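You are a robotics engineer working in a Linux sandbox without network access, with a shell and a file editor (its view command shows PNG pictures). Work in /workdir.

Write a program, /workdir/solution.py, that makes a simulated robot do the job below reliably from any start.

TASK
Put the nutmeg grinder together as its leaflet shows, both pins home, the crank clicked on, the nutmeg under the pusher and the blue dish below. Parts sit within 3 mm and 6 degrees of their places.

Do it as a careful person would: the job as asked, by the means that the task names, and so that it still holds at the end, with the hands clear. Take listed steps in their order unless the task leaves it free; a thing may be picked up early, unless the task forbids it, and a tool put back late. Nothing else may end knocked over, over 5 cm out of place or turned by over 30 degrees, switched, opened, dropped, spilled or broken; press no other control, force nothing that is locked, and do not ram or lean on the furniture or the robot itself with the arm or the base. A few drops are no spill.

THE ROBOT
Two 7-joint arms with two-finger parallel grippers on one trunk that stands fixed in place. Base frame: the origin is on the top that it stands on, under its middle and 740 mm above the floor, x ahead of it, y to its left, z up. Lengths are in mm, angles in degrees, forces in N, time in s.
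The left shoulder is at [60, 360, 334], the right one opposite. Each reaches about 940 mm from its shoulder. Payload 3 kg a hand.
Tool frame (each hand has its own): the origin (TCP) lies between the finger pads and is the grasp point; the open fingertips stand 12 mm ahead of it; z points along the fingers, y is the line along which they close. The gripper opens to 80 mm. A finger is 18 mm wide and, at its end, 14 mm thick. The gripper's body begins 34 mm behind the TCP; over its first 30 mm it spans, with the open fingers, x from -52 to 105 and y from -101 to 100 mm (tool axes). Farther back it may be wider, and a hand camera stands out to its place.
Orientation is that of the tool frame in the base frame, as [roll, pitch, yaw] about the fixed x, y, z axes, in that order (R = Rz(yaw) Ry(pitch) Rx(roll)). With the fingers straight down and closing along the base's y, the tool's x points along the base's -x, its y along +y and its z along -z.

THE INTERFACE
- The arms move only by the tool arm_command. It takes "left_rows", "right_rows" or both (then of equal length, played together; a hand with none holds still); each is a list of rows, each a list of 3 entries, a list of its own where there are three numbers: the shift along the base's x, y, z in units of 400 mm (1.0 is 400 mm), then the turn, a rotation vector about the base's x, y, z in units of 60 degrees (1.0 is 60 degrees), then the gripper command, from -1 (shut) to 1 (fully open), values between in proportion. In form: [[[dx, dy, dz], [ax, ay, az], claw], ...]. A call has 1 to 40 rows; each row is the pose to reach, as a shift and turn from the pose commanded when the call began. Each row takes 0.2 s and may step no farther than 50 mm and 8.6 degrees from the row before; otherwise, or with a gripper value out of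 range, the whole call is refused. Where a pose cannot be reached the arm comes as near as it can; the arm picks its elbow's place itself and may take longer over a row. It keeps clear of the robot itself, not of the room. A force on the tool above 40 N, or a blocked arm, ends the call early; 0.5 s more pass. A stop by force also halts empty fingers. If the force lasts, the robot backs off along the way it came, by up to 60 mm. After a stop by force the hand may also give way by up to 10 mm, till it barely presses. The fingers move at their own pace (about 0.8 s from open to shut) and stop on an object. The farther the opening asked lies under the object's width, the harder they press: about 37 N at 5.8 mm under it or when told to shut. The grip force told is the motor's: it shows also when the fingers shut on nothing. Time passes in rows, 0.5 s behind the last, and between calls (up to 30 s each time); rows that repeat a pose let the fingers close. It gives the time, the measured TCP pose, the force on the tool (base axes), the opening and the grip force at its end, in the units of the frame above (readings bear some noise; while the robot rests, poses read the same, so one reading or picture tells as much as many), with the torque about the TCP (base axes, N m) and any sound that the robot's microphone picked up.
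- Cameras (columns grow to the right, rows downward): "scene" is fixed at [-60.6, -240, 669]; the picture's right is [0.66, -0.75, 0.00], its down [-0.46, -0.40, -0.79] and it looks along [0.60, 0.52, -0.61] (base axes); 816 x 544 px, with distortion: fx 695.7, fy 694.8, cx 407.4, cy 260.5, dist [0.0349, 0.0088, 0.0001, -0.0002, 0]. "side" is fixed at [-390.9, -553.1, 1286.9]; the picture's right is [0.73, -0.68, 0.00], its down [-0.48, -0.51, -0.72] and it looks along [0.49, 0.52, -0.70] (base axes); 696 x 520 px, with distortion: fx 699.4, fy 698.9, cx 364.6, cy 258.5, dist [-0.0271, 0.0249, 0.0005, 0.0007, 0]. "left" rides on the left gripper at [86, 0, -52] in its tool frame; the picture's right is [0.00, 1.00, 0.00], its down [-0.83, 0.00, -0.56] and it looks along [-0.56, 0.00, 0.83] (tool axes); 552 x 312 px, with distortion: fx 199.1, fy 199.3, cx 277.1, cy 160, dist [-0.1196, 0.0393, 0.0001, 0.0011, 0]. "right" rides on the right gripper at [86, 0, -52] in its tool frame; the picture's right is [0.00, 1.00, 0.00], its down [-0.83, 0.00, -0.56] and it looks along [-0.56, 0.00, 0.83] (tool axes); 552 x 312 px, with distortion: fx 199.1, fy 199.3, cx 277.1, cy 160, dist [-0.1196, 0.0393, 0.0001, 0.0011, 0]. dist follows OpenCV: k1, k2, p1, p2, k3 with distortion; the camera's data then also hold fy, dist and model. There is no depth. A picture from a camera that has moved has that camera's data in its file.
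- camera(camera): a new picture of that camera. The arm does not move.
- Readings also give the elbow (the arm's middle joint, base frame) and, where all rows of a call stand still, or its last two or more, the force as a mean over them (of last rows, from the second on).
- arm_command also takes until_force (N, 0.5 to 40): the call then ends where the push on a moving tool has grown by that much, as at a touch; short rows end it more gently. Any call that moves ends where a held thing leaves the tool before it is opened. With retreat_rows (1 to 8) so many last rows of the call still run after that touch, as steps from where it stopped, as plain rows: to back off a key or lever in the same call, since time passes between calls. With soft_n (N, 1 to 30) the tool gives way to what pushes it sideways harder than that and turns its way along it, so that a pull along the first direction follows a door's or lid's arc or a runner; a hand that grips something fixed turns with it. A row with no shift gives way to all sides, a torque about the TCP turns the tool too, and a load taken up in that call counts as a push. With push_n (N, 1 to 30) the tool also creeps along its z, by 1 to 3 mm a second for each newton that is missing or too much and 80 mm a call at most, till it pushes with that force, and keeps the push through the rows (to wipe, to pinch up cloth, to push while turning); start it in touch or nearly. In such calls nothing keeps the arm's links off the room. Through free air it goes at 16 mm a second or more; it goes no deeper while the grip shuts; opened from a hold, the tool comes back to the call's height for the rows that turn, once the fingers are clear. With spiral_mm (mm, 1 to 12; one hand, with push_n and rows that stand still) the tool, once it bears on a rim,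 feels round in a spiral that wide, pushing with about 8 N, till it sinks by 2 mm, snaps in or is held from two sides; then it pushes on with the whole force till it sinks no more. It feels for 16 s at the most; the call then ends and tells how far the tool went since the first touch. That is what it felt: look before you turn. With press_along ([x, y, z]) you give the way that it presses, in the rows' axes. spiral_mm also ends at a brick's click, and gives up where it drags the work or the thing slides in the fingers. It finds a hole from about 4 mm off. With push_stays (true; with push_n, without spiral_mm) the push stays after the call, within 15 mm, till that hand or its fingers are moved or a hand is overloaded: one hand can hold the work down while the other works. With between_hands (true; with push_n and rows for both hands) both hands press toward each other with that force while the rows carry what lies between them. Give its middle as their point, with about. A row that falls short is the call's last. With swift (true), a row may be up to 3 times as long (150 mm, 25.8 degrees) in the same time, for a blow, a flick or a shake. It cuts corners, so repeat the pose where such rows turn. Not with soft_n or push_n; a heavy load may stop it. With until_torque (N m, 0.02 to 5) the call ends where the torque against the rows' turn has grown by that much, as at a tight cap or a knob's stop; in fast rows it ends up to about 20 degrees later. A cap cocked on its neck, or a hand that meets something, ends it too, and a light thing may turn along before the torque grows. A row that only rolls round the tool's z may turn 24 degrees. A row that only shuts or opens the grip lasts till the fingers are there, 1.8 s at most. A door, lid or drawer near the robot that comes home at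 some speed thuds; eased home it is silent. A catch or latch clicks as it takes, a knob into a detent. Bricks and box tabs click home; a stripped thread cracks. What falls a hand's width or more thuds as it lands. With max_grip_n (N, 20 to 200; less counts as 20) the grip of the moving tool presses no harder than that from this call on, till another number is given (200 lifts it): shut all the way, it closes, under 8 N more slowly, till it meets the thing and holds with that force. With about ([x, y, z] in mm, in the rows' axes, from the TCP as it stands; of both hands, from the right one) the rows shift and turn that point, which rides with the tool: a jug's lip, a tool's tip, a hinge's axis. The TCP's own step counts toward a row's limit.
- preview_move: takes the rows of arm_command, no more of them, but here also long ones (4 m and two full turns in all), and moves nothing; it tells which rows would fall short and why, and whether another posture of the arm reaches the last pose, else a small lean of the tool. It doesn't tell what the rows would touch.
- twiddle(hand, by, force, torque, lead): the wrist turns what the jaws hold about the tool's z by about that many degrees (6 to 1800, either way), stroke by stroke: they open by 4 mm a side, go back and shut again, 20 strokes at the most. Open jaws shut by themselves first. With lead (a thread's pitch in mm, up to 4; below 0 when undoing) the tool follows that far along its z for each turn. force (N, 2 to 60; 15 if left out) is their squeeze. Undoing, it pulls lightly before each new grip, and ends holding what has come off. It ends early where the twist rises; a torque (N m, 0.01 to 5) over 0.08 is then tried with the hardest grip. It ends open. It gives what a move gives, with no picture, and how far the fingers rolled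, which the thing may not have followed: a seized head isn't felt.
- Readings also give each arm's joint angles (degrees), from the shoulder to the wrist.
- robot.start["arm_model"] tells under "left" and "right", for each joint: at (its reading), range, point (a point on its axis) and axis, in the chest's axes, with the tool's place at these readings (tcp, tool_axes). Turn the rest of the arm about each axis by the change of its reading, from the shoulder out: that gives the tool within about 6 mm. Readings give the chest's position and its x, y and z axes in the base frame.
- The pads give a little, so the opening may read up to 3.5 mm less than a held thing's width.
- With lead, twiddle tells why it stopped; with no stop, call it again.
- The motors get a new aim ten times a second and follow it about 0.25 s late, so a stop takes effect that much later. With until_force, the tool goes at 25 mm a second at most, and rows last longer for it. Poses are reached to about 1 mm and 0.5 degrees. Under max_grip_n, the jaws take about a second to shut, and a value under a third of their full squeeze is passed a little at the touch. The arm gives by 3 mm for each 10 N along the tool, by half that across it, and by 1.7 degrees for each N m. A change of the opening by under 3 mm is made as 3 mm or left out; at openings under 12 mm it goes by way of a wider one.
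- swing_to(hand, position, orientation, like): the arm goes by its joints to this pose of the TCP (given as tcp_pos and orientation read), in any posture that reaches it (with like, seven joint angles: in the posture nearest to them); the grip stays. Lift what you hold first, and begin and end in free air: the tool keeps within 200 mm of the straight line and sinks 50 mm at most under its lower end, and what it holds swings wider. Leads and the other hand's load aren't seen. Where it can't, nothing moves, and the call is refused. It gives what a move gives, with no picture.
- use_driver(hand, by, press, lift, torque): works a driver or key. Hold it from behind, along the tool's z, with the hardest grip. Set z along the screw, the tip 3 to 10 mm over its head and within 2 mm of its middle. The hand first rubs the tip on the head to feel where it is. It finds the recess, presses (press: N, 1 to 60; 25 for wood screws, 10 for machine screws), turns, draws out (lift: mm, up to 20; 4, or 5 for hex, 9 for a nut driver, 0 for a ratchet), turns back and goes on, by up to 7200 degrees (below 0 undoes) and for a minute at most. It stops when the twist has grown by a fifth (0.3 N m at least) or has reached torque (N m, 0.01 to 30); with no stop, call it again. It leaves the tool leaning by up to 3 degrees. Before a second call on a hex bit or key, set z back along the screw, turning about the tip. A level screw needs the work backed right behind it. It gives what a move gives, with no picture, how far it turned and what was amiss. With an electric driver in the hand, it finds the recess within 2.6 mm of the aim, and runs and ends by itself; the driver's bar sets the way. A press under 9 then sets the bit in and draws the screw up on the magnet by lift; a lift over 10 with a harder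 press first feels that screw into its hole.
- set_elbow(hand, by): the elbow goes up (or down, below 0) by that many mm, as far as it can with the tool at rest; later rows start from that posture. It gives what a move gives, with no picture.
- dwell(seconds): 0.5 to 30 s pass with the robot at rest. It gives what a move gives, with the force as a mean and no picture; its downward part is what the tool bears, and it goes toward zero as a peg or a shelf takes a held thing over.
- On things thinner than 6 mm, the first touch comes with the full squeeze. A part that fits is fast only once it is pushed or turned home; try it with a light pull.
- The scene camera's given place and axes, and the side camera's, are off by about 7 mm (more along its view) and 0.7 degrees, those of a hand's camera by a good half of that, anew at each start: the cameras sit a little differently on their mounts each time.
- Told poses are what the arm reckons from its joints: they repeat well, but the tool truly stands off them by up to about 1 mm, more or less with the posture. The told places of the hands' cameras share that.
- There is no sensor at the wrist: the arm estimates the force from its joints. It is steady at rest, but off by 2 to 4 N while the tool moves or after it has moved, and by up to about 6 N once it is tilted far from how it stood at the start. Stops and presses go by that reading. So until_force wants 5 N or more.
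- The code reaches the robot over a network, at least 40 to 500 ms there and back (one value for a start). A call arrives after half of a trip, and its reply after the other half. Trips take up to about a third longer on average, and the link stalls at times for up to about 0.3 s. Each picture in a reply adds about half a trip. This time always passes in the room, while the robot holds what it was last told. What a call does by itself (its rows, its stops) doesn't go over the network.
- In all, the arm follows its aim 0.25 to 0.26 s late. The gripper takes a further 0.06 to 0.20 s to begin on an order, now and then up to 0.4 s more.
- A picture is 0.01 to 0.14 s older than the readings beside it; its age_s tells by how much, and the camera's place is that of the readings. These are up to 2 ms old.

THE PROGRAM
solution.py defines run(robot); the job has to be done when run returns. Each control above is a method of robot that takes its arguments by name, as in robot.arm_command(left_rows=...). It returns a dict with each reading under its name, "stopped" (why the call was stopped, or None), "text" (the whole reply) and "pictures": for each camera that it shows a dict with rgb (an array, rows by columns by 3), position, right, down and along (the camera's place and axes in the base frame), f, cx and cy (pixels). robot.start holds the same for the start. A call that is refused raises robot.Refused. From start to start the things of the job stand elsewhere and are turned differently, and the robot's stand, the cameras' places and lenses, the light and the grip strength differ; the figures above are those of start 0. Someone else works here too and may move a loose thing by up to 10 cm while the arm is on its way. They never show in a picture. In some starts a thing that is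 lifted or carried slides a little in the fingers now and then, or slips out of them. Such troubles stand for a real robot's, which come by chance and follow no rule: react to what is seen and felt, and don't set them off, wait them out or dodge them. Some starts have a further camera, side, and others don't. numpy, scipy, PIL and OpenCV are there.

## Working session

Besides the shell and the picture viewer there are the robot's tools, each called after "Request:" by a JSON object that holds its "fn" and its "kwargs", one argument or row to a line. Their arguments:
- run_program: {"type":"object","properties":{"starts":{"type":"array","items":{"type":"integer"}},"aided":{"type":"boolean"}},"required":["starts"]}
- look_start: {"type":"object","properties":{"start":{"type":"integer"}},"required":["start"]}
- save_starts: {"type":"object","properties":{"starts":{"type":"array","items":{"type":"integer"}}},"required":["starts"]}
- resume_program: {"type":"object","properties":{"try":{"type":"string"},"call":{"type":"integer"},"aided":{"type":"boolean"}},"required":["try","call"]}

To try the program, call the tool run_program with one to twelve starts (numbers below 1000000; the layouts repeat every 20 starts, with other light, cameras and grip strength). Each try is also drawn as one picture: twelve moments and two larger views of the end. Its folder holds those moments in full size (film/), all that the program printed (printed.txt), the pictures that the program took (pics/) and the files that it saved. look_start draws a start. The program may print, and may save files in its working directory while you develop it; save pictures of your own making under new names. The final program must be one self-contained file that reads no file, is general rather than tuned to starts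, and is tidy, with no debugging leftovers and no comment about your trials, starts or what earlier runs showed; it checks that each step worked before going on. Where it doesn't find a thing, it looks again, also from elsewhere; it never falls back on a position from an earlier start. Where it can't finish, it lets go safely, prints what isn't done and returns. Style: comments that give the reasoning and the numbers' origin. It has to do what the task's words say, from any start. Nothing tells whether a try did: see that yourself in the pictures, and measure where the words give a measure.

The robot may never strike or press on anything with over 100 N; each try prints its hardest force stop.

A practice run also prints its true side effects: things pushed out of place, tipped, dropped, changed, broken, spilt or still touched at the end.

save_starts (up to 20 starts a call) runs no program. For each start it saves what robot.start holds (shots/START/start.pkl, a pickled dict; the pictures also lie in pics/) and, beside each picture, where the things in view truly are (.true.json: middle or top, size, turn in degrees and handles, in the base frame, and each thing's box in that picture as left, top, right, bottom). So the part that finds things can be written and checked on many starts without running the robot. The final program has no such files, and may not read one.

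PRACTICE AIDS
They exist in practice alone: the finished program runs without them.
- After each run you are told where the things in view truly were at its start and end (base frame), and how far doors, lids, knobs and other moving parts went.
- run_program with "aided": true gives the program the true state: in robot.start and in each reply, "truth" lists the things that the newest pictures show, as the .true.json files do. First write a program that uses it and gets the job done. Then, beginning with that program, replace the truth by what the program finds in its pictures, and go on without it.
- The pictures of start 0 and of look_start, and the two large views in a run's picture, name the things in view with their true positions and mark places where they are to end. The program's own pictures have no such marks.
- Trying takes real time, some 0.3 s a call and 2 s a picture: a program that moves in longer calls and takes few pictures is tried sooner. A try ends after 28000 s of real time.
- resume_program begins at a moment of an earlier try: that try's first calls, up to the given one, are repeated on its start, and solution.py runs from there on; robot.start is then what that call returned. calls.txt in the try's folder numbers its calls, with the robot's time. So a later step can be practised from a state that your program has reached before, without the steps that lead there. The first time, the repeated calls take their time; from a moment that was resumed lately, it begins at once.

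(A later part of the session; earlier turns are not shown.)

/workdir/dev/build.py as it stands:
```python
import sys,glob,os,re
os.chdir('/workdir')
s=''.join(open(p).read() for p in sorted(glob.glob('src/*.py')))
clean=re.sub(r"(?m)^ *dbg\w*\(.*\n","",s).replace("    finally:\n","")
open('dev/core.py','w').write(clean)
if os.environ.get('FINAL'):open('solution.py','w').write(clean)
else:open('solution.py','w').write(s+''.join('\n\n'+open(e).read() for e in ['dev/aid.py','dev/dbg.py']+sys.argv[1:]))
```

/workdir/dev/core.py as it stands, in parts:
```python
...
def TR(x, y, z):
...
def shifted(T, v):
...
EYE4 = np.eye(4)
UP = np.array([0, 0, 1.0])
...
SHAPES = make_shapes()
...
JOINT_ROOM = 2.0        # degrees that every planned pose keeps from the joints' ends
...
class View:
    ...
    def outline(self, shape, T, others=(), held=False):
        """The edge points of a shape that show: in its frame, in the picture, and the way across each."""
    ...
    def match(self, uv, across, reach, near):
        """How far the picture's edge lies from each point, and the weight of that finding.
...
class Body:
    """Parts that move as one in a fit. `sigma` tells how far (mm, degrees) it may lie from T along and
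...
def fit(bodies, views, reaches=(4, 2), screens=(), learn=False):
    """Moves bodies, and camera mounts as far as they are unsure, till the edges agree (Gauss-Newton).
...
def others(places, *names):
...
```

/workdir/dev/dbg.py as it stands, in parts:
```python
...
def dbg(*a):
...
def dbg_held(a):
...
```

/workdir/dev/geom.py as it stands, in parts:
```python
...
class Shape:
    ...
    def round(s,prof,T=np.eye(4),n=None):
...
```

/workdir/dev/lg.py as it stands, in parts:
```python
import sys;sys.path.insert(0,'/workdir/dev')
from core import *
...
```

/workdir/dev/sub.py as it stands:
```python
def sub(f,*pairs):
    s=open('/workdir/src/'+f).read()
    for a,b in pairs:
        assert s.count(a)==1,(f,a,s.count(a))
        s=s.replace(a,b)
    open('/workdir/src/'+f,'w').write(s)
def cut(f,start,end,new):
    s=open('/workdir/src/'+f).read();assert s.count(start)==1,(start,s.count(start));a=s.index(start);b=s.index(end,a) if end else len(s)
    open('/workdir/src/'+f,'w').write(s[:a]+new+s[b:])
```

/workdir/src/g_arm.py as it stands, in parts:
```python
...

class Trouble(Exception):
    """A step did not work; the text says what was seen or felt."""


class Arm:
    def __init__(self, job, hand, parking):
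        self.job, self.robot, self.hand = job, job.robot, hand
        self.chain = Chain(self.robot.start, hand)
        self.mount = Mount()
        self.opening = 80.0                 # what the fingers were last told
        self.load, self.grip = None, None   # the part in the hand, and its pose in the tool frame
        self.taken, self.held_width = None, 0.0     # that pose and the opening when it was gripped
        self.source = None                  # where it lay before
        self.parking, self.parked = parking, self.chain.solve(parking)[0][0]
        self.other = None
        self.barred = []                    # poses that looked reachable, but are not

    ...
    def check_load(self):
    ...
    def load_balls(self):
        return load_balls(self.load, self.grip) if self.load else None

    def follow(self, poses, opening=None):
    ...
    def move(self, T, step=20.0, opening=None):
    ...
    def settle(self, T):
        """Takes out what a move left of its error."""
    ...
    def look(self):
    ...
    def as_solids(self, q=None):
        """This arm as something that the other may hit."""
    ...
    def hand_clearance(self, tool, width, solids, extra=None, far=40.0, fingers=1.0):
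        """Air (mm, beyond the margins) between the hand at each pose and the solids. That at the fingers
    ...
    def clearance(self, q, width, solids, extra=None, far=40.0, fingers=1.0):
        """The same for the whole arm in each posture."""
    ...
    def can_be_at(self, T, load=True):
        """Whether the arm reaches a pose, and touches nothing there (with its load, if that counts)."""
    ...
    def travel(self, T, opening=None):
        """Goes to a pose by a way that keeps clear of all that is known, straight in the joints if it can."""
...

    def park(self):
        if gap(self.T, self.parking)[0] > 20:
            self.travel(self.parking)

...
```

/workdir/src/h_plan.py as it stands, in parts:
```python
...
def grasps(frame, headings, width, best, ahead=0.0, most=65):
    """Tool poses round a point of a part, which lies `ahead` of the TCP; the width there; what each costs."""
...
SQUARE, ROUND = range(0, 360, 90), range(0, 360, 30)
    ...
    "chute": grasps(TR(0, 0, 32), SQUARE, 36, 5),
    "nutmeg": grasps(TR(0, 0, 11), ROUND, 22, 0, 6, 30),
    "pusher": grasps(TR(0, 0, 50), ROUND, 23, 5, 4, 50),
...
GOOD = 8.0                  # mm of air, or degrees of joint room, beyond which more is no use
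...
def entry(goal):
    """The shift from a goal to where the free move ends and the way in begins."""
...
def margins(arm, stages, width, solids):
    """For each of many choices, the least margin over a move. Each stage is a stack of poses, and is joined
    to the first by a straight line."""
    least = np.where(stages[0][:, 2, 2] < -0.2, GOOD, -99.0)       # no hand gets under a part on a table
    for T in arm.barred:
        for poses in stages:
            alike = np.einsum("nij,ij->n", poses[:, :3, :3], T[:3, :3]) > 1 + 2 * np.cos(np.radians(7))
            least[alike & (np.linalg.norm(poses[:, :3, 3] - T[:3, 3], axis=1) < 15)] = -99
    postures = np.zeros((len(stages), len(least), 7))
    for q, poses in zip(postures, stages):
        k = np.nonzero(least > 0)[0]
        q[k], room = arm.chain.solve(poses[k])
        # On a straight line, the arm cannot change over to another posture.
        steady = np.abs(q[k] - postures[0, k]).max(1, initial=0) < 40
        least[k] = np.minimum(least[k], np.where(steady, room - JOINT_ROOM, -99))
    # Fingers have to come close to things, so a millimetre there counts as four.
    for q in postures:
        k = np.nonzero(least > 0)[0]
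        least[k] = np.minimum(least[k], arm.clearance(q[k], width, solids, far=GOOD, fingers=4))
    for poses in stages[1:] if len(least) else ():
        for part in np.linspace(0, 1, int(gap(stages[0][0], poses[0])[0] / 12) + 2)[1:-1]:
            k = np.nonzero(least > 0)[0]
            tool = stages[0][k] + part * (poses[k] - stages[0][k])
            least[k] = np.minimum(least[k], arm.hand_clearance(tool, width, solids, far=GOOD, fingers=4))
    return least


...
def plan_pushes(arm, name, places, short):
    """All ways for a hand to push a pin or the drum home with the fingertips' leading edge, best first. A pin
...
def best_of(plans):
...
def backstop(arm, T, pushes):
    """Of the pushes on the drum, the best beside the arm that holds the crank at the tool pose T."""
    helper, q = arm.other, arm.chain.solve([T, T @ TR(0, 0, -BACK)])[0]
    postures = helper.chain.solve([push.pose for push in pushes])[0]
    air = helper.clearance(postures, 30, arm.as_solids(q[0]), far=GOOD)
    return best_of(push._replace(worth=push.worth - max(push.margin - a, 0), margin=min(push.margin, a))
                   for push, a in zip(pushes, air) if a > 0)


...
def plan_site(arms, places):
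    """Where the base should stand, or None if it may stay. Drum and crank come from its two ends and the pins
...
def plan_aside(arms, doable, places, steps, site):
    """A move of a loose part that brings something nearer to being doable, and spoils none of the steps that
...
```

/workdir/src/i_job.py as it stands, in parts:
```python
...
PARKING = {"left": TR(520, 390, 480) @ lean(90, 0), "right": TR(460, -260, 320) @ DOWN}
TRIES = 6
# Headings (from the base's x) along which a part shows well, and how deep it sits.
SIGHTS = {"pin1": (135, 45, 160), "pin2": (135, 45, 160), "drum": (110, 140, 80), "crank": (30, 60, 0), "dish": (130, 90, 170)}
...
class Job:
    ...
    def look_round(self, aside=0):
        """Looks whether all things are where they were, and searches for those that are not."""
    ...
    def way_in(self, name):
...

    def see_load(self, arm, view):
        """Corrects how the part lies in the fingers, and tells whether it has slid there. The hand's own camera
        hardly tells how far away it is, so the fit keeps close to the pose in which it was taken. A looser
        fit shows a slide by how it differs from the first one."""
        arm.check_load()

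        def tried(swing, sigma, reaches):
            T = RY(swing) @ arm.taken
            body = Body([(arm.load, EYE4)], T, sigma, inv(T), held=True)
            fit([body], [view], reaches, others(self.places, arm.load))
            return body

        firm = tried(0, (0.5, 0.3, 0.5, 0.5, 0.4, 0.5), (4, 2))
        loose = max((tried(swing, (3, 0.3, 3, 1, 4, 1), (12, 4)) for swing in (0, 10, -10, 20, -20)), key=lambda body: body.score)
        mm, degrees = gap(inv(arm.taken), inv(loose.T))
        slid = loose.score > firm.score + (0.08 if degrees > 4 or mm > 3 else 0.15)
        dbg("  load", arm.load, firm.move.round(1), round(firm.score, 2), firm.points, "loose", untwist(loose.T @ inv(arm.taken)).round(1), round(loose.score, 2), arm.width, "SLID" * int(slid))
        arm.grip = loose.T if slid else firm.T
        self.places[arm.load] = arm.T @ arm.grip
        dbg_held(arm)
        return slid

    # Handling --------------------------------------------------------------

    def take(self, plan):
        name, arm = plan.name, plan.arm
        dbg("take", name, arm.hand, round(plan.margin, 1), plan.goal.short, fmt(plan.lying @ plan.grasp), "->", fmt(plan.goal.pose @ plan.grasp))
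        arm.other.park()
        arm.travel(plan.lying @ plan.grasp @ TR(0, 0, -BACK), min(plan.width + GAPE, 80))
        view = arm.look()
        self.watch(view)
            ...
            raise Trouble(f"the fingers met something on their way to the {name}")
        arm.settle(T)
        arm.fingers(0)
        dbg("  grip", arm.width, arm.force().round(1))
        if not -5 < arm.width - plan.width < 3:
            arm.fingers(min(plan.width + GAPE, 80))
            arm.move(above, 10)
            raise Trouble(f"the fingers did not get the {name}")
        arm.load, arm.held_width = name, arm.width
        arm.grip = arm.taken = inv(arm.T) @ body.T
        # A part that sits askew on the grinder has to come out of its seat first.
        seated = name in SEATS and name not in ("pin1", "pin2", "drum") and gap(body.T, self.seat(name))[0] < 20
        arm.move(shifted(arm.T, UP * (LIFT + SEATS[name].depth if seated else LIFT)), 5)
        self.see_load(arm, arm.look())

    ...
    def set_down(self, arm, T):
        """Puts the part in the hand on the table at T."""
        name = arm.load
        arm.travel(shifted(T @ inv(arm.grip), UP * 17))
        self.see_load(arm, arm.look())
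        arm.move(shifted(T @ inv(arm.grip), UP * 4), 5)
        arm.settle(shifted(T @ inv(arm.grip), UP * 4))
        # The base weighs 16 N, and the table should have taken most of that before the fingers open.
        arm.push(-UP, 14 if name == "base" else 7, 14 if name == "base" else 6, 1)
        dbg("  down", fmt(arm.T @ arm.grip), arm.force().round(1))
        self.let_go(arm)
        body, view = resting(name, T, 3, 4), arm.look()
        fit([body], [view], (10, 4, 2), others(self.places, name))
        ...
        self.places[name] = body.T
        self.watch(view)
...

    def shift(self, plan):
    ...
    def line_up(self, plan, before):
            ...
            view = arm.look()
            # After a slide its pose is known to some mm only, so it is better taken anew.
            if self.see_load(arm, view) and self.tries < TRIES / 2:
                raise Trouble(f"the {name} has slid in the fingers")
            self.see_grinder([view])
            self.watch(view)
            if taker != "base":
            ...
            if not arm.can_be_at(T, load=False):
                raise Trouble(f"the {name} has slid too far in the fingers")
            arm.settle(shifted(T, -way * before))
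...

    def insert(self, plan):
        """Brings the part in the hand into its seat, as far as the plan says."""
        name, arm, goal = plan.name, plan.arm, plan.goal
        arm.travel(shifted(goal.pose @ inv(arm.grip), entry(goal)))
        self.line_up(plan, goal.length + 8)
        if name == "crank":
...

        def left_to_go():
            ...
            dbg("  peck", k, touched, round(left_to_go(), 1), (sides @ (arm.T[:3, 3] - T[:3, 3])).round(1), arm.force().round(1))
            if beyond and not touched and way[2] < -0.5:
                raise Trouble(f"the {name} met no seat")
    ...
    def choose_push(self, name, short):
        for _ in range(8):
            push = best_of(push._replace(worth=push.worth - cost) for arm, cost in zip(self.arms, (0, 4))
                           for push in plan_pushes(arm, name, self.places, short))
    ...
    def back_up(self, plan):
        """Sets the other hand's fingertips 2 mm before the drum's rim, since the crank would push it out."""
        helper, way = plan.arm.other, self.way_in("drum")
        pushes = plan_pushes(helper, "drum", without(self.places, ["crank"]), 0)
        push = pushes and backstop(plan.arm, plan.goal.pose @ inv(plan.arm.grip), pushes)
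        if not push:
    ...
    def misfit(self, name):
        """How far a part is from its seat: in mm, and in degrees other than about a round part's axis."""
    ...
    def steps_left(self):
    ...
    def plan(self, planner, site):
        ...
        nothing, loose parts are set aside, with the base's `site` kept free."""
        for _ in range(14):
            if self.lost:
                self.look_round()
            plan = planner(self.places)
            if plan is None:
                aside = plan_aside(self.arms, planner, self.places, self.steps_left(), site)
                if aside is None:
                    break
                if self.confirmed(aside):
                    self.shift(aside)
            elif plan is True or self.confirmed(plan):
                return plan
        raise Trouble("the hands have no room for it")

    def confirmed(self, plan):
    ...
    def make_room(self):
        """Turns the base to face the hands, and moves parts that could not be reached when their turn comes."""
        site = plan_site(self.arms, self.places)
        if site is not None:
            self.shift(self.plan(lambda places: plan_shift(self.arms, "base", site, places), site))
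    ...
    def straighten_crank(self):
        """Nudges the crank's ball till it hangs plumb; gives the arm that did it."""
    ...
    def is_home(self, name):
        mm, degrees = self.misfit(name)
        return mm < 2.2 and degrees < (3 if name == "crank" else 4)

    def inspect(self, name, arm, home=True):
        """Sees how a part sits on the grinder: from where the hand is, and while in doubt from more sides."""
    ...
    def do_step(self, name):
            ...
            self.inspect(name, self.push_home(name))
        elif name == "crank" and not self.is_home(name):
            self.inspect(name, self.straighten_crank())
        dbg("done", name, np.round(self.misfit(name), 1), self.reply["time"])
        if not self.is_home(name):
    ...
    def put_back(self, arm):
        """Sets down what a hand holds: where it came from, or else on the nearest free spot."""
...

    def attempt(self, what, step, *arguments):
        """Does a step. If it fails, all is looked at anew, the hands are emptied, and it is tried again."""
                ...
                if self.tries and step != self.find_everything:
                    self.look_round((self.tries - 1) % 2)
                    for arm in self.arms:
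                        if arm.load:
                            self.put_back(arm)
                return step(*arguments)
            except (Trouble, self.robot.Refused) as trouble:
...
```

```bash
cd /workdir; cat > /tmp/ed1.py <<'EOF'
import sys;sys.path.insert(0,'/workdir/dev')
from sub import *
sub('g_arm.py',
('''        self.source = None                  # where it lay before
''','''        self.source = None                  # where it lay before
        self.marks, self.slid = None, False     # its edges in the last picture, and whether they have ever moved
        self.daring = 0.0                   # how much of the margins a plan may use up
'''),
('''        return load_balls(self.load, self.grip) if self.load else None
''','''        """The part in the hand. One that has slid may hang lower."""
        if self.load:
            lower = inv(self.T) @ shifted(self.T @ self.grip, -UP * SLIDE)
            return np.vstack([load_balls(self.load, T) for T in [self.grip] + [lower] * self.slid])
        return None
'''),
('''class Trouble(Exception):''','''SLIDE = 20.0    # mm that a part may slide before it leaves the fingers: the length of their pads


class Trouble(Exception):'''),
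('''    def park(self):''','''    def come_over(self, T):
        """Brings the load to a pose or, if there is room, so far above it that a slide on the way does no harm."""
        self.other.park()
        high = shifted(T, UP * SLIDE)
        self.travel(high if self.can_be_at(high) else T)

    def park(self):'''),
)
sub('h_plan.py',
('''np.where(steady, room - JOINT_ROOM, -99))''','''np.where(steady, room - JOINT_ROOM + arm.daring, -99))'''),
('''arm.clearance(q[k], width, solids, far=GOOD, fingers=4))''','''arm.clearance(q[k], width, solids, far=GOOD, fingers=4) + arm.daring)'''),
('''arm.hand_clearance(tool, width, solids, far=GOOD, fingers=4))''','''arm.hand_clearance(tool, width, solids, far=GOOD, fingers=4) + arm.daring)'''),
('''arm.as_solids(q[0]), far=GOOD)''','''arm.as_solids(q[0]), far=GOOD) + arm.daring'''),
('''grasps(TR(0, 0, 11), ROUND, 22, 0, 6, 30)''','''grasps(TR(0, 0, 11), ROUND, 22, 0, 6, 30)'''),
)
cut('i_job.py','    def see_load(','    # Handling','''    def see_load(self, arm, view):
        """Corrects how the part lies in the fingers, and notes whether it has slid there.

        The hand's own camera hardly tells how far away the part is, so the fit keeps close to the pose in
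        which it was taken. A slide shows in that its edges leave the pixels where they last were; the
        changing background alone spoils up to a third of them."""
        arm.check_load()
        if arm.marks and len(arm.marks[0]) > 10:
            offset, weight = view.match(*arm.marks, 0, 0.7)
            stayed = ((np.abs(offset) < 0.6) & (weight > 0.15)).mean()
            arm.slid = bool(arm.slid or stayed < 0.5)
            dbg("  stayed", round(stayed, 2), len(offset), "SLID" * int(stayed < 0.5))
        screens = others(self.places, arm.load)
        body = Body([(arm.load, EYE4)], arm.taken, (0.5, 0.3, 0.5, 0.5, 0.4, 0.5), inv(arm.taken), held=True)
        fit([body], [view], (4, 2), screens)
        dbg("  load", arm.load, body.move.round(1), round(body.score, 2), body.points, arm.width)
        arm.grip = body.T
        self.places[arm.load] = arm.T @ arm.grip
        _, uv, across = view.outline(SHAPES[arm.load], self.places[arm.load], screens, True)
        offset, weight = view.match(uv, across, 3, 1.5) if len(uv) else (np.zeros(0),) * 2
        arm.marks = (uv + offset[:, None] * across)[weight > 0.3], across[weight > 0.3]
        dbg_held(arm)

''')
sub('i_job.py',
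('''        arm.load, arm.held_width = name, arm.width
        arm.grip = arm.taken = inv(arm.T) @ body.T
''','''        arm.load, arm.held_width, arm.marks, arm.slid = name, arm.width, None, False
        arm.grip = arm.taken = inv(arm.T) @ body.T
        self.see_load(arm, arm.look())
'''),
('''        arm.travel(shifted(T @ inv(arm.grip), UP * 17))
        self.see_load(arm, arm.look())
        arm.move(shifted(T @ inv(arm.grip), UP * 4), 5)
        arm.settle(shifted(T @ inv(arm.grip), UP * 4))
        # The base weighs 16 N, and the table should have taken most of that before the fingers open.
        arm.push(-UP, 14 if name == "base" else 7, 14 if name == "base" else 6, 1)
''','''        arm.come_over(shifted(T @ inv(arm.grip), UP * 17))
        height = (arm.T @ arm.grip - T)[2, 3]
        # The base weighs 16 N, and the table should have taken most of that before the fingers open.
        arm.push(-UP, height + (10 if name == "base" else 4), 14 if name == "base" else 6)
'''),
('''            # After a slide its pose is known to some mm only, so it is better taken anew.
            if self.see_load(arm, view) and self.tries < TRIES / 2:
''','''            self.see_load(arm, view)
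            # After a slide its pose is known to some mm only, so it is better taken anew.
            if arm.slid and self.tries < TRIES / 2:
'''),
('''                raise Trouble(f"the {name} has slid too far in the fingers")''','''                raise Trouble(f"the hand has no room to bring the {name} in")'''),
('''        arm.travel(shifted(goal.pose @ inv(arm.grip), entry(goal)))
''','''        arm.come_over(shifted(goal.pose @ inv(arm.grip), entry(goal)))
'''),
('''else 3
        start''','''else 5
        start'''),
('''            if beyond and not touched and way[2] < -0.5:''','''            if left_to_go() < -3.5:'''),
('''TRIES = 6''','''TRIES = 8'''),
('''        for _ in range(14):
            if self.lost:
                self.look_round()
            plan = planner(self.places)
            if plan is None:
                aside = plan_aside(self.arms, planner, self.places, self.steps_left(), site)
                if aside is None:
                    break
                if self.confirmed(aside):
                    self.shift(aside)
            elif plan is True or self.confirmed(plan):
                return plan
''','''        for daring in DARING:
            self.left.daring = self.right.daring = daring
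            for _ in range(14):
                if self.lost:
                    self.look_round()
                plan = planner(self.places)
                if plan is None:
                    aside = plan_aside(self.arms, planner, self.places, self.steps_left(), site)
                    if aside is None:
                        break
                    if self.confirmed(aside):
                        self.shift(aside)
                elif plan is True or self.confirmed(plan):
                    return plan
'''),
('''        for _ in range(8):
            push = best_of(''','''        for daring in np.repeat(DARING, 6):
            self.left.daring = self.right.daring = daring
            push = best_of('''),
('''# Headings (from''','''DARING = (0.0, 1.8)         # only where nothing else helps, plans may use up nearly half of the hand's 4 mm of air
# Headings (from'''),
('''        site = plan_site(self.arms, self.places)
''','''        self.left.daring = self.right.daring = 0.0
        site = plan_site(self.arms, self.places)
'''),
('''        helper, way = plan.arm.other, self.way_in("drum")
''','''        helper, way = plan.arm.other, self.way_in("drum")
        helper.daring = plan.arm.daring = DARING[-1]
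'''),
('''                    self.look_round((self.tries - 1) % 2)
                    for arm in self.arms:
                        if arm.load:
                            self.put_back(arm)
''','''                    self.recover()
'''),
('''    def attempt(self''','''    def recover(self):
        """Empties the hands and looks at all things anew. If something has moved, that must be found before
        anything is set down, unless the load is the base, which would fill the picture."""
        for arm in self.arms:
            if arm.load:
                if self.lost and arm.load != "base":
                    self.look_round()
                self.put_back(arm)
        self.look_round((self.tries - 1) % 2)

    def attempt(self'''),
('''        elif name == "crank" and not self.is_home(name):
            self.inspect(name, self.straighten_crank())
''','''        elif name == "crank" and self.misfit(name)[1] > 3 and plan_pushes(self.left, name, self.places, 9) + plan_pushes(self.right, name, self.places, 9):
            self.inspect(name, self.straighten_crank())
'''),
('''        return mm < 2.2 and degrees < (3 if name == "crank" else 4)''','''        return mm < 2.5 and degrees < (25 if name == "crank" else 4.5)'''),
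)
EOF
python3 /tmp/ed1.py && python3 dev/build.py && sed -i 's/| awk .!\/^  load\/ || \/SLID\/. |/| awk '"'"'!\/^  load\/ \&\& (!\/^  stayed\/ || \/SLID\/)'"'"' |/' dev/d.sh && cat dev/d.sh | head -5 | cut -c1-330; python3 -c "import solution"
```

```text
#!/bin/bash
# dev/d.sh RUN_START [from-pattern] [to-pattern]: short log, or the full one between patterns
f=runs/$(printf %03d $((10#${1%_*})))_start${1#*_}/dbg.txt
if [ -z "$2" ]; then grep -v '^cal\|push \|\[look\|  grinder\|  part\|truth-mine\|^found\|  before\|  grip\|  still\|would fall\|  down\|  stands\|  click False\|   way' $f | awk '!/^  load/ && (!/^  stayed/ || /SLID/)' | sed 's/^\(take [a-z0-9]* [a-z]* [0-9.]* [0-9]*\).*/\1/; s/^\(  peck [0-9]* [A-Za-z]* [-0-9.]*\).*/\1/; s/^  
```

Request:
{"fn": "run_program", "kwargs": {
  "starts": [0,1,3,6],
  "aided": true
}}

```text
start 0: the program ran to its end; ended at 937 s after 643 calls; force stops 0; side effects: none; picture: runs/042_start0/film.png
truly, at the start (base frame, mm): iron grinder base middle [438.0, 352.0, 20.0], turned 0.0 degrees; square column middle [305.0, 348.0, 40.0], turned 3.0 degrees; lock pin middle [385.0, 148.0, 19.0], turned 11.0 degrees; grinder housing middle [184.0, 179.0, 47.0], turned -108.0 degrees; lock pin middle [434.0, 157.0, 19.0], turned 11.0 degrees; grating drum middle [505.0, 185.0, 39.0], turned -149.0 degrees; feed chute middle [656.0, 302.0, 21.0], turned 90.0 degrees; round nutmeg middle [228.0, 291.0, 11.0], turned 177.0 degrees; wooden pusher middle [355.0, 443.0, 30.0], turned 177.0 degrees; blue catch dish middle [568.0, 309.0, 12.0], turned -136.0 degrees; red grinder crank middle [265.0, 178.0, 14.0], turned -90.0 degrees; grinder leaflet middle [452.0, 581.0, 133.0], turned 0.0 degrees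; drum rest middle [446.0, 174.0, 11.0], turned 11.0 degrees
truly, at the end (base frame, mm): iron grinder base middle [438.0, 352.0, 20.0], turned 0.0 degrees; square column middle [404.0, 352.0, 56.0], turned 0.0 degrees; lock pin middle [404.0, 343.0, 29.0], turned 0.0 degrees; grinder housing middle [402.0, 351.0, 119.0], turned 0.0 degrees; lock pin middle [404.0, 342.0, 83.0], turned -1.0 degrees; grating drum middle [402.0, 351.0, 124.0], turned 90.0 degrees; feed chute middle [404.0, 351.0, 175.0], turned 0.0 degrees; round nutmeg middle [404.0, 355.0, 157.0], turned 25.0 degrees; wooden pusher middle [355.0, 443.0, 30.0], turned 177.0 degrees; blue catch dish middle [568.0, 309.0, 12.0], turned -136.0 degrees; red grinder crank middle [351.0, 352.0, 96.0], turned -78.0 degrees; grinder leaflet middle [452.0, 581.0, 133.0], turned 0.0 degrees; drum rest middle [446.0, 174.0, 11.0], turned 11.0 degrees
nutmeg: the right arm finds no clear way
nutmeg: the right arm did not get where it was sent (out of reach)
nutmeg: it sits 3.9 mm and 1.7 degrees off
nutmeg: the hands have no room for it
nutmeg: the hands have no room for it
nutmeg: the hands have no room for it
nutmeg: the hands have no room for it
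nutmeg: the hands have no room for it
Not finished: nutmeg failed 8 times

start 1: the program ran to its end; ended at 1161 s after 814 calls; force stops 0; side effects: none; picture: runs/042_start1/film.png
truly, at the start (base frame, mm): iron grinder base middle [433.0, 438.0, 20.0], turned -90.0 degrees; square column middle [195.0, 451.0, 40.0], turned -121.0 degrees; lock pin middle [418.0, 267.0, 19.0], turned 0.0 degrees; grinder housing middle [280.0, 418.0, 47.0], turned -80.0 degrees; lock pin middle [468.0, 267.0, 19.0], turned 0.0 degrees; grating drum middle [543.0, 282.0, 39.0], turned -160.0 degrees; feed chute middle [583.0, 497.0, 21.0], turned 6.0 degrees; round nutmeg middle [337.0, 228.0, 11.0], turned -141.0 degrees; wooden pusher middle [563.0, 383.0, 30.0], turned 100.0 degrees; blue catch dish middle [640.0, 418.0, 12.0], turned -56.0 degrees; red grinder crank middle [272.0, 296.0, 14.0], turned -89.0 degrees; grinder leaflet middle [396.0, 647.0, 133.0], turned -2.0 degrees; drum rest middle [483.0, 282.0, 11.0], turned 0.0 degrees
truly, at the end (base frame, mm): iron grinder base middle [434.0, 438.0, 20.0], turned -1.0 degrees; square column middle [400.0, 439.0, 56.0], turned 179.0 degrees; lock pin middle [400.0, 430.0, 29.0], turned -1.0 degrees; grinder housing middle [398.0, 439.0, 119.0], turned -2.0 degrees; lock pin middle [400.0, 430.0, 83.0], turned -2.0 degrees; grating drum middle [398.0, 439.0, 124.0], turned 88.0 degrees; feed chute middle [401.0, 439.0, 175.0], turned -2.0 degrees; round nutmeg middle [403.0, 442.0, 157.0], turned -48.0 degrees; wooden pusher middle [400.0, 438.0, 197.0], turned 88.0 degrees; blue catch dish middle [465.0, 437.0, 23.0], turned -35.0 degrees; red grinder crank middle [347.0, 441.0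, 96.0], turned -80.0 degrees
chute: the chute does not go in
pusher: it sits 3.3 mm and 1.9 degrees off

start 3: the program ran to its end; ended at 995 s after 705 calls; force stops 0; side effects: none; picture: runs/042_start3/film.png
truly, at the start (base frame, mm): iron grinder base middle [380.0, 453.0, 20.0], turned 88.0 degrees; square column middle [250.0, 443.0, 40.0], turned 125.0 degrees; lock pin middle [398.0, 257.0, 19.0], turned 3.0 degrees; grinder housing middle [174.0, 522.0, 47.0], turned -99.0 degrees; lock pin middle [447.0, 259.0, 19.0], turned 3.0 degrees; grating drum middle [522.0, 277.0, 39.0], turned -157.0 degrees; feed chute middle [666.0, 389.0, 21.0], turned 123.0 degrees; round nutmeg middle [635.0, 249.0, 11.0], turned 8.0 degrees; wooden pusher middle [617.0, 483.0, 30.0], turned -121.0 degrees; blue catch dish middle [513.0, 400.0, 12.0], turned -55.0 degrees; red grinder crank middle [265.0, 322.0, 14.0], turned -111.0 degrees; grinder leaflet middle [473.0, 670.0, 133.0], turned 4.0 degrees; drum rest middle [462.0, 274.0, 11.0], turned 3.0 degrees
truly, at the end (base frame, mm): iron grinder base middle [398.0, 493.0, 20.0], turned 3.0 degrees; square column middle [364.0, 491.0, 56.0], turned 3.0 degrees; lock pin middle [365.0, 482.0, 29.0], turned 4.0 degrees; grinder housing middle [363.0, 491.0, 119.0], turned 2.0 degrees; lock pin middle [365.0, 482.0, 83.0], turned 4.0 degrees; grating drum middle [363.0, 491.0, 124.0], turned 93.0 degrees; feed chute middle [365.0, 491.0, 175.0], turned -178.0 degrees; round nutmeg middle [365.0, 494.0, 157.0], turned 101.0 degrees; wooden pusher middle [365.0, 490.0, 198.0], turned 92.0 degrees; blue catch dish middle [430.0, 496.0, 23.0], turned -51.0 degrees; red grinder crank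 middle [311.0, 489.0, 96.0], turned -83.0 degrees
crank: the left arm finds no clear way
pusher: it sits 2.8 mm and 1.0 degrees off

start 6: the program ran to its end; ended at 1342 s after 731 calls; force stops 0; side effects: none; picture: runs/042_start6/film.png
truly, at the start (base frame, mm): iron grinder base middle [380.0, 332.0, 20.0], turned 173.0 degrees; square column middle [199.0, 280.0, 40.0], turned -41.0 degrees; lock pin middle [432.0, 162.0, 19.0], turned -3.0 degrees; grinder housing middle [234.0, 376.0, 47.0], turned 165.0 degrees; lock pin middle [482.0, 159.0, 19.0], turned -3.0 degrees; grating drum middle [558.0, 170.0, 39.0], turned -162.0 degrees; feed chute middle [401.0, 428.0, 21.0], turned 2.0 degrees; round nutmeg middle [215.0, 134.0, 11.0], turned -159.0 degrees; wooden pusher middle [546.0, 439.0, 30.0], turned 162.0 degrees; blue catch dish middle [577.0, 363.0, 12.0], turned -173.0 degrees; red grinder crank middle [323.0, 151.0, 14.0], turned -101.0 degrees; grinder leaflet middle [468.0, 574.0, 133.0], turned -2.0 degrees; drum rest middle [498.0, 173.0, 11.0], turned -3.0 degrees
truly, at the end (base frame, mm): iron grinder base middle [421.0, 333.0, 20.0], turned -2.0 degrees; square column middle [387.0, 334.0, 56.0], turned -2.0 degrees; lock pin middle [387.0, 324.0, 29.0], turned -3.0 degrees; grinder housing middle [386.0, 333.0, 119.0], turned -2.0 degrees; lock pin middle [387.0, 324.0, 83.0], turned -1.0 degrees; grating drum middle [385.0, 333.0, 124.0], turned 88.0 degrees; feed chute middle [388.0, 333.0, 175.0], turned -91.0 degrees; round nutmeg middle [388.0, 337.0, 157.0], turned 80.0 degrees; wooden pusher middle [387.0, 333.0, 197.0], turned 89.0 degrees; blue catch dish middle [453.0, 331.0, 23.0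], turned -144.0 degrees; red grinder crank middle [334.0, 335.0, 97.0], turned -56.0 degrees; grinder leaflet middle [468.0, 574.0, 133.0], turned -2.0 degrees
nutmeg: the nutmeg has slid in the fingers
```

```bash
cd /workdir; mkdir -p bak; cp -r src bak/src_042; for s in 0 1 3 6; do echo "== $s"; dev/d.sh 42_$s | cut -c1-420; done
```

```text
== 0

take column left 8.0 0 | peck 0 True -0.1 | seen column 0.59 [1.3 0.3] 145.5
done column [1.3 0.3] 145.5
take pin1 left 0.2 0 | peck 0 True 0.2 | seen pin1 0.61 [0.2 0.3] 188.7 | pushed left -0.2 7.3 from 2.2 | seen pin1 0.58 [0.1 0.8] 209.4
done pin1 [0.1 0.8] 209.4
take housing left 7.8 0 | peck 0 True -0.8 | seen housing 0.58 [0.8 0.8] 251.1
done housing [0.8 0.8] 251.1
take pin2 left 5.6 8 | peck 0 False -0.2 | seen pin2 0.6 [9.  0.9] 296.1 | pushed left 3.4 6.7 from 11.0 | seen pin2 0.26 [0. 0.] 331.6 | seen pin2 0.35 [0.2 2. ] 339.3 | seen pin2 0.36 [0.3 2.3] 349.5 | seen pin2 0.38 [0.2 2.3] 358.3
done pin2 [0.2 2.3] 358.3
take drum left 8.0 19 | peck 0 False 0.6 | seen drum 0.71 [19.2  0.4] 399.6 | pushed left 7.1 3.2 from 21.2 | seen drum 0.52 [0.9 1.4] 459.3
done drum [0.9 1.4] 459.3
take crank right 8.0 0 | peck 0 False -0.3 |  # 385 heard: snap | click 11.2 | seen crank 0.0 [0. 0.] 563.6 | seen crank 0.52 [0.8 1.5] 582.6
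done crank [0.8 1.5] 582.6
take chute left 8.0 0 | peck 0 True 12.9 | peck 1 True 12.7 | peck 2 True 1.7 | seen chute 0.71 [1.6 0.9] 636.3
done chute [1.6 0.9] 636.3
take nutmeg right 3.2 48
TROUBLE nutmeg the right arm finds no clear way 457
take nutmeg right 1.5 48 |  # 484 right hand out of reach, approached as far as the arm can: row 21 (row 21: the arm would meet the other arm; short by 21.0 mm and 1.0 degrees
TROUBLE nutmeg the right arm did not get where it was sent (out of reach) 484
take nutmeg right 1.5 48 | peck 0 False 0.3 | seen nutmeg 0.0 [0. 0.] 776.7 | seen nutmeg 0.31 [1.9 1.2] 795.8 | seen nutmeg 0.34 [3.7 1.7] 799.5 | seen nutmeg 0.32 [3.9 1.7] 804.6
done nutmeg [3.9 1.7] 804.6
TROUBLE nutmeg it sits 3.9 mm and 1.7 degrees off 557
TROUBLE nutmeg the hands have no room for it 573
TROUBLE nutmeg the hands have no room for it 589
TROUBLE nutmeg the hands have no room for it 607
TROUBLE nutmeg the hands have no room for it 623
TROUBLE nutmeg the hands have no room for it 643
cpu 52
== 1

take housing left 2.9 0
take base left 1.0 0
take column left 2.3 0 | peck 0 True -0.1 | seen column 0.55 [2.  0.4] 255.2
done column [2.  0.4] 255.2
take pin1 left 4.6 0 | peck 0 True -0.3 | seen pin1 0.62 [0.1 0.1] 301.1 | pushed left 0.9 9.3 from 2.1 | seen pin1 0.54 [0.2 1.5] 325.9
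done pin1 [0.2 1.5] 325.9
take housing left 0.7 0 | peck 0 True -1.2 | seen housing 0.55 [1.4 1. ] 386.6
done housing [1.4 1. ] 386.6
take pin2 left 5.6 8 | peck 0 False 0.1 | seen pin2 0.61 [9.3 0.5] 431.3 | pushed left 3.9 6.8 from 11.3 | seen pin2 0.34 [0.9 0.4] 470.4 | seen pin2 0.36 [0.7 0.9] 473.4 | seen pin2 0.38 [0.3 2.6] 479.3 | seen pin2 0.41 [0.3 2.4] 486.6
done pin2 [0.3 2.4] 486.6
take drum left 8.0 19 | peck 0 False 0.0 | seen drum 0.6 [19.7  0.5] 533.6 | pushed left 7.8 4.7 from 21.7 | seen drum 0.6 [0.9 0.6] 588.5
done drum [0.9 0.6] 588.5
take crank right 6.0 0 | peck 0 False -0.5 |  # 436 heard: snap | click 10.0 | seen crank 0.53 [0.8 1. ] 682.4
done crank [0.8 1. ] 682.4
take chute left 8.0 0 | peck 0 True 12.1 | peck 1 True 12.2 | peck 2 True 12.4 | peck 3 True 12.1 | peck 4 True 12.4 | peck 5 True 11.5 | peck 6 True 12.4 | peck 7 True 11.9 | peck 8 True 12.2 | peck 9 True 12.1 | peck 10 True 12.1 | peck 11 True 12.2 | peck 12 True 12.4
TROUBLE chute the chute does not go in 541
refound dish [578.3, 437.6, 0.5] [-0.5, -1.5, 0.0] was [641.0, 419.0, 0.0] [-0.0, -0.0, 0.0]
take chute left 8.0 0 | peck 0 True 11.9 | peck 1 True 12.0 | peck 2 True 12.1 | peck 3 True 11.8 | peck 4 True 11.8 | peck 5 True 1.3 | seen chute 0.65 [0.8 0.5] 917.1
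done chute [0.8 0.5] 917.1
take nutmeg left 4.2 48 | peck 0 False 0.6 | seen nutmeg 0.0 [0. 0.] 966.8 | seen nutmeg 0.36 [0.8 0.9] 971.2 | seen nutmeg 0.36 [2.6 0.9] 975.3 | seen nutmeg 0.37 [1.9 1.1] 979.1
done nutmeg [1.9 1.1] 979.1
take pusher left 8.0 0 | peck 0 True -0.9 | seen pusher 0.46 [3.1 1.1] 1025.5 | seen pusher 0.41 [3.3 1.9] 1033.0
done pusher [3.3 1.9] 1033.0
TROUBLE pusher it sits 3.3 mm and 1.9 degrees off 719
take pusher left 8.0 0 | peck 0 True -2.0 | seen pusher 0.45 [2.3 1.1] 1101.8
done pusher [2.3 1.1] 1101.8
take dish left 0.6 0 | peck 0 True -0.1 | seen dish 0.5 [0.5 0.3] 1146.6
done dish [0.5 0.3] 1146.6
cpu 84
== 3

take base left 0.8 0
take column left 7.7 0 | peck 0 True 0.0 | seen column 0.51 [0.4 0.2] 188.9
done column [0.4 0.2] 188.9
take pin1 left 5.5 0 | peck 0 True 0.1 | seen pin1 0.62 [0.3 0.8] 230.8 | pushed left -0.2 7.1 from 2.2 | seen pin1 0.6 [0.3 1.9] 250.6
done pin1 [0.3 1.9] 250.6
take housing left 2.1 0 | peck 0 True -0.9 | seen housing 0.6 [0.4 0.2] 294.6
done housing [0.4 0.2] 294.6
take pin2 left 5.6 8 | peck 0 False 0.6 | seen pin2 0.61 [9.6 0.6] 340.7 | pushed left 3.3 6.1 from 11.6 | seen pin2 0.29 [0. 0.] 375.9 | seen pin2 0.35 [0.2 1. ] 384.6 | seen pin2 0.38 [0.2 2.1] 390.9
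done pin2 [0.2 2.1] 390.9
take drum left 8.0 19 | peck 0 False 1.0 | seen drum 0.66 [19.4  0.2] 435.6 | pushed left 7.6 1.6 from 21.4 | seen drum 0.51 [1.  1.8] 496.1
done drum [1.  1.8] 496.1
take crank right 6.1 0 | peck 0 False 0.1 |  # 392 heard: snap | click 13.8 | seen crank 0.47 [ 0.6 13.4] 599.4 | seen crank 0.36 [1.  0.7] 623.6
TROUBLE crank the left arm finds no clear way 413 | seen crank 0.62 [0.9 1.6] 658.1
done crank [0.9 1.6] 658.1
take chute left 8.0 0 | peck 0 True 12.6 | peck 1 True 13.2 | peck 2 True 13.1 | peck 3 True 13.2 | peck 4 True 13.0 | peck 5 True 12.9 | peck 6 True 13.1 | peck 7 True 13.1 | peck 8 True 13.0 | peck 9 True 12.9 | peck 10 True 13.0 | peck 11 True 1.8 | seen chute 0.71 [1.7 0.7] 757.6
done chute [1.7 0.7] 757.6
take nutmeg left 7.0 48 | peck 0 False -0.4 | seen nutmeg 0.0 [0. 0.] 796.1 | seen nutmeg 0.39 [0.3 0.3] 808.3
done nutmeg [0.3 0.3] 808.3
take pusher left 8.0 0 | peck 0 True -1.6 | seen pusher 0.49 [2.6 1.4] 856.8 | seen pusher 0.52 [2.8 1. ] 863.6
done pusher [2.8 1. ] 863.6
TROUBLE pusher it sits 2.8 mm and 1.0 degrees off 604
take pusher left 8.0 0 | peck 0 True -2.2 | seen pusher 0.52 [0.8 1.6] 935.9
done pusher [0.8 1.6] 935.9
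take dish left 2.4 0 | peck 0 True -0.5 | seen dish 0.49 [0.6 0.5] 980.0
done dish [0.6 0.5] 980.0
cpu 51
== 6

take base left 8.0 0
take chute left 8.0 0
take column left 8.0 0 | peck 0 True 0.3 | seen column 0.39 [1.4 1. ] 292.7
done column [1.4 1. ] 292.7
take pin1 left 5.5 0 | peck 0 True -0.3 | seen pin1 0.52 [0.4 0.9] 350.3 | pushed left 1.0 6.1 from 2 | seen pin1 0.51 [0.3 0.9] 381.0
done pin1 [0.3 0.9] 381.0
take housing right 8.0 0 | peck 0 False -1.3 | seen housing 0.67 [0.7 0.7] 454.6
done housing [0.7 0.7] 454.6
take pin2 left 5.6 8 | peck 0 False -0.1 | seen pin2 0.52 [8.9 0. ] 526.3 | pushed left 3.6 7.2 from 10.9 | seen pin2 0.24 [0. 0.] 574.5 | seen pin2 0.31 [0.7 1.8] 578.3 | seen pin2 0.39 [0.5 2.8] 584.6
done pin2 [0.5 2.8] 584.6
take drum left 8.0 19 | peck 0 False 0.2 | seen drum 0.6 [18.8  0.3] 643.0 | pushed left 7.1 1.2 from 20.8 | seen drum 0.48 [1.  1.2] 717.9
done drum [1.  1.2] 717.9
take crank right 8.0 0 | peck 0 True 10.7 | peck 1 False -0.7 |  # 438 heard: snap | click 10.7 | seen crank 0.0 [0. 0.] 850.4 | seen crank 0.45 [0.8 1.5] 873.6
done crank [0.8 1.5] 873.6
take chute left 8.0 0 | peck 0 True 12.3 | peck 1 True 12.2 | peck 2 True 12.2 | peck 3 True 12.3 | peck 4 True 12.2 | peck 5 True 12.4 | peck 6 True 12.1 | peck 7 True 12.3 | peck 8 True 12.3 | peck 9 True 12.3 | peck 10 True 12.0 | peck 11 True 1.2 | seen chute 0.63 [0.4 0.5] 1012.8
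done chute [0.4 0.5] 1012.8
take nutmeg right 6.9 48 | stayed 0.38 24 SLID
TROUBLE nutmeg the nutmeg has slid in the fingers 574
take nutmeg right 6.6 48 | peck 0 False 0.8 | seen nutmeg 0.0 [0. 0.] 1186.1 | seen nutmeg 0.42 [1.1 0.6] 1209.1
done nutmeg [1.1 0.6] 1209.1
take pusher left 8.0 0 | peck 0 True -1.6 | seen pusher 0.38 [1.9 1.1] 1270.0
done pusher [1.9 1.1] 1270.0
take dish left 0.3 0 | peck 0 True -0.9 | seen dish 0.45 [0.5 0.3] 1325.7
done dish [0.5 0.3] 1325.7
cpu 107
```

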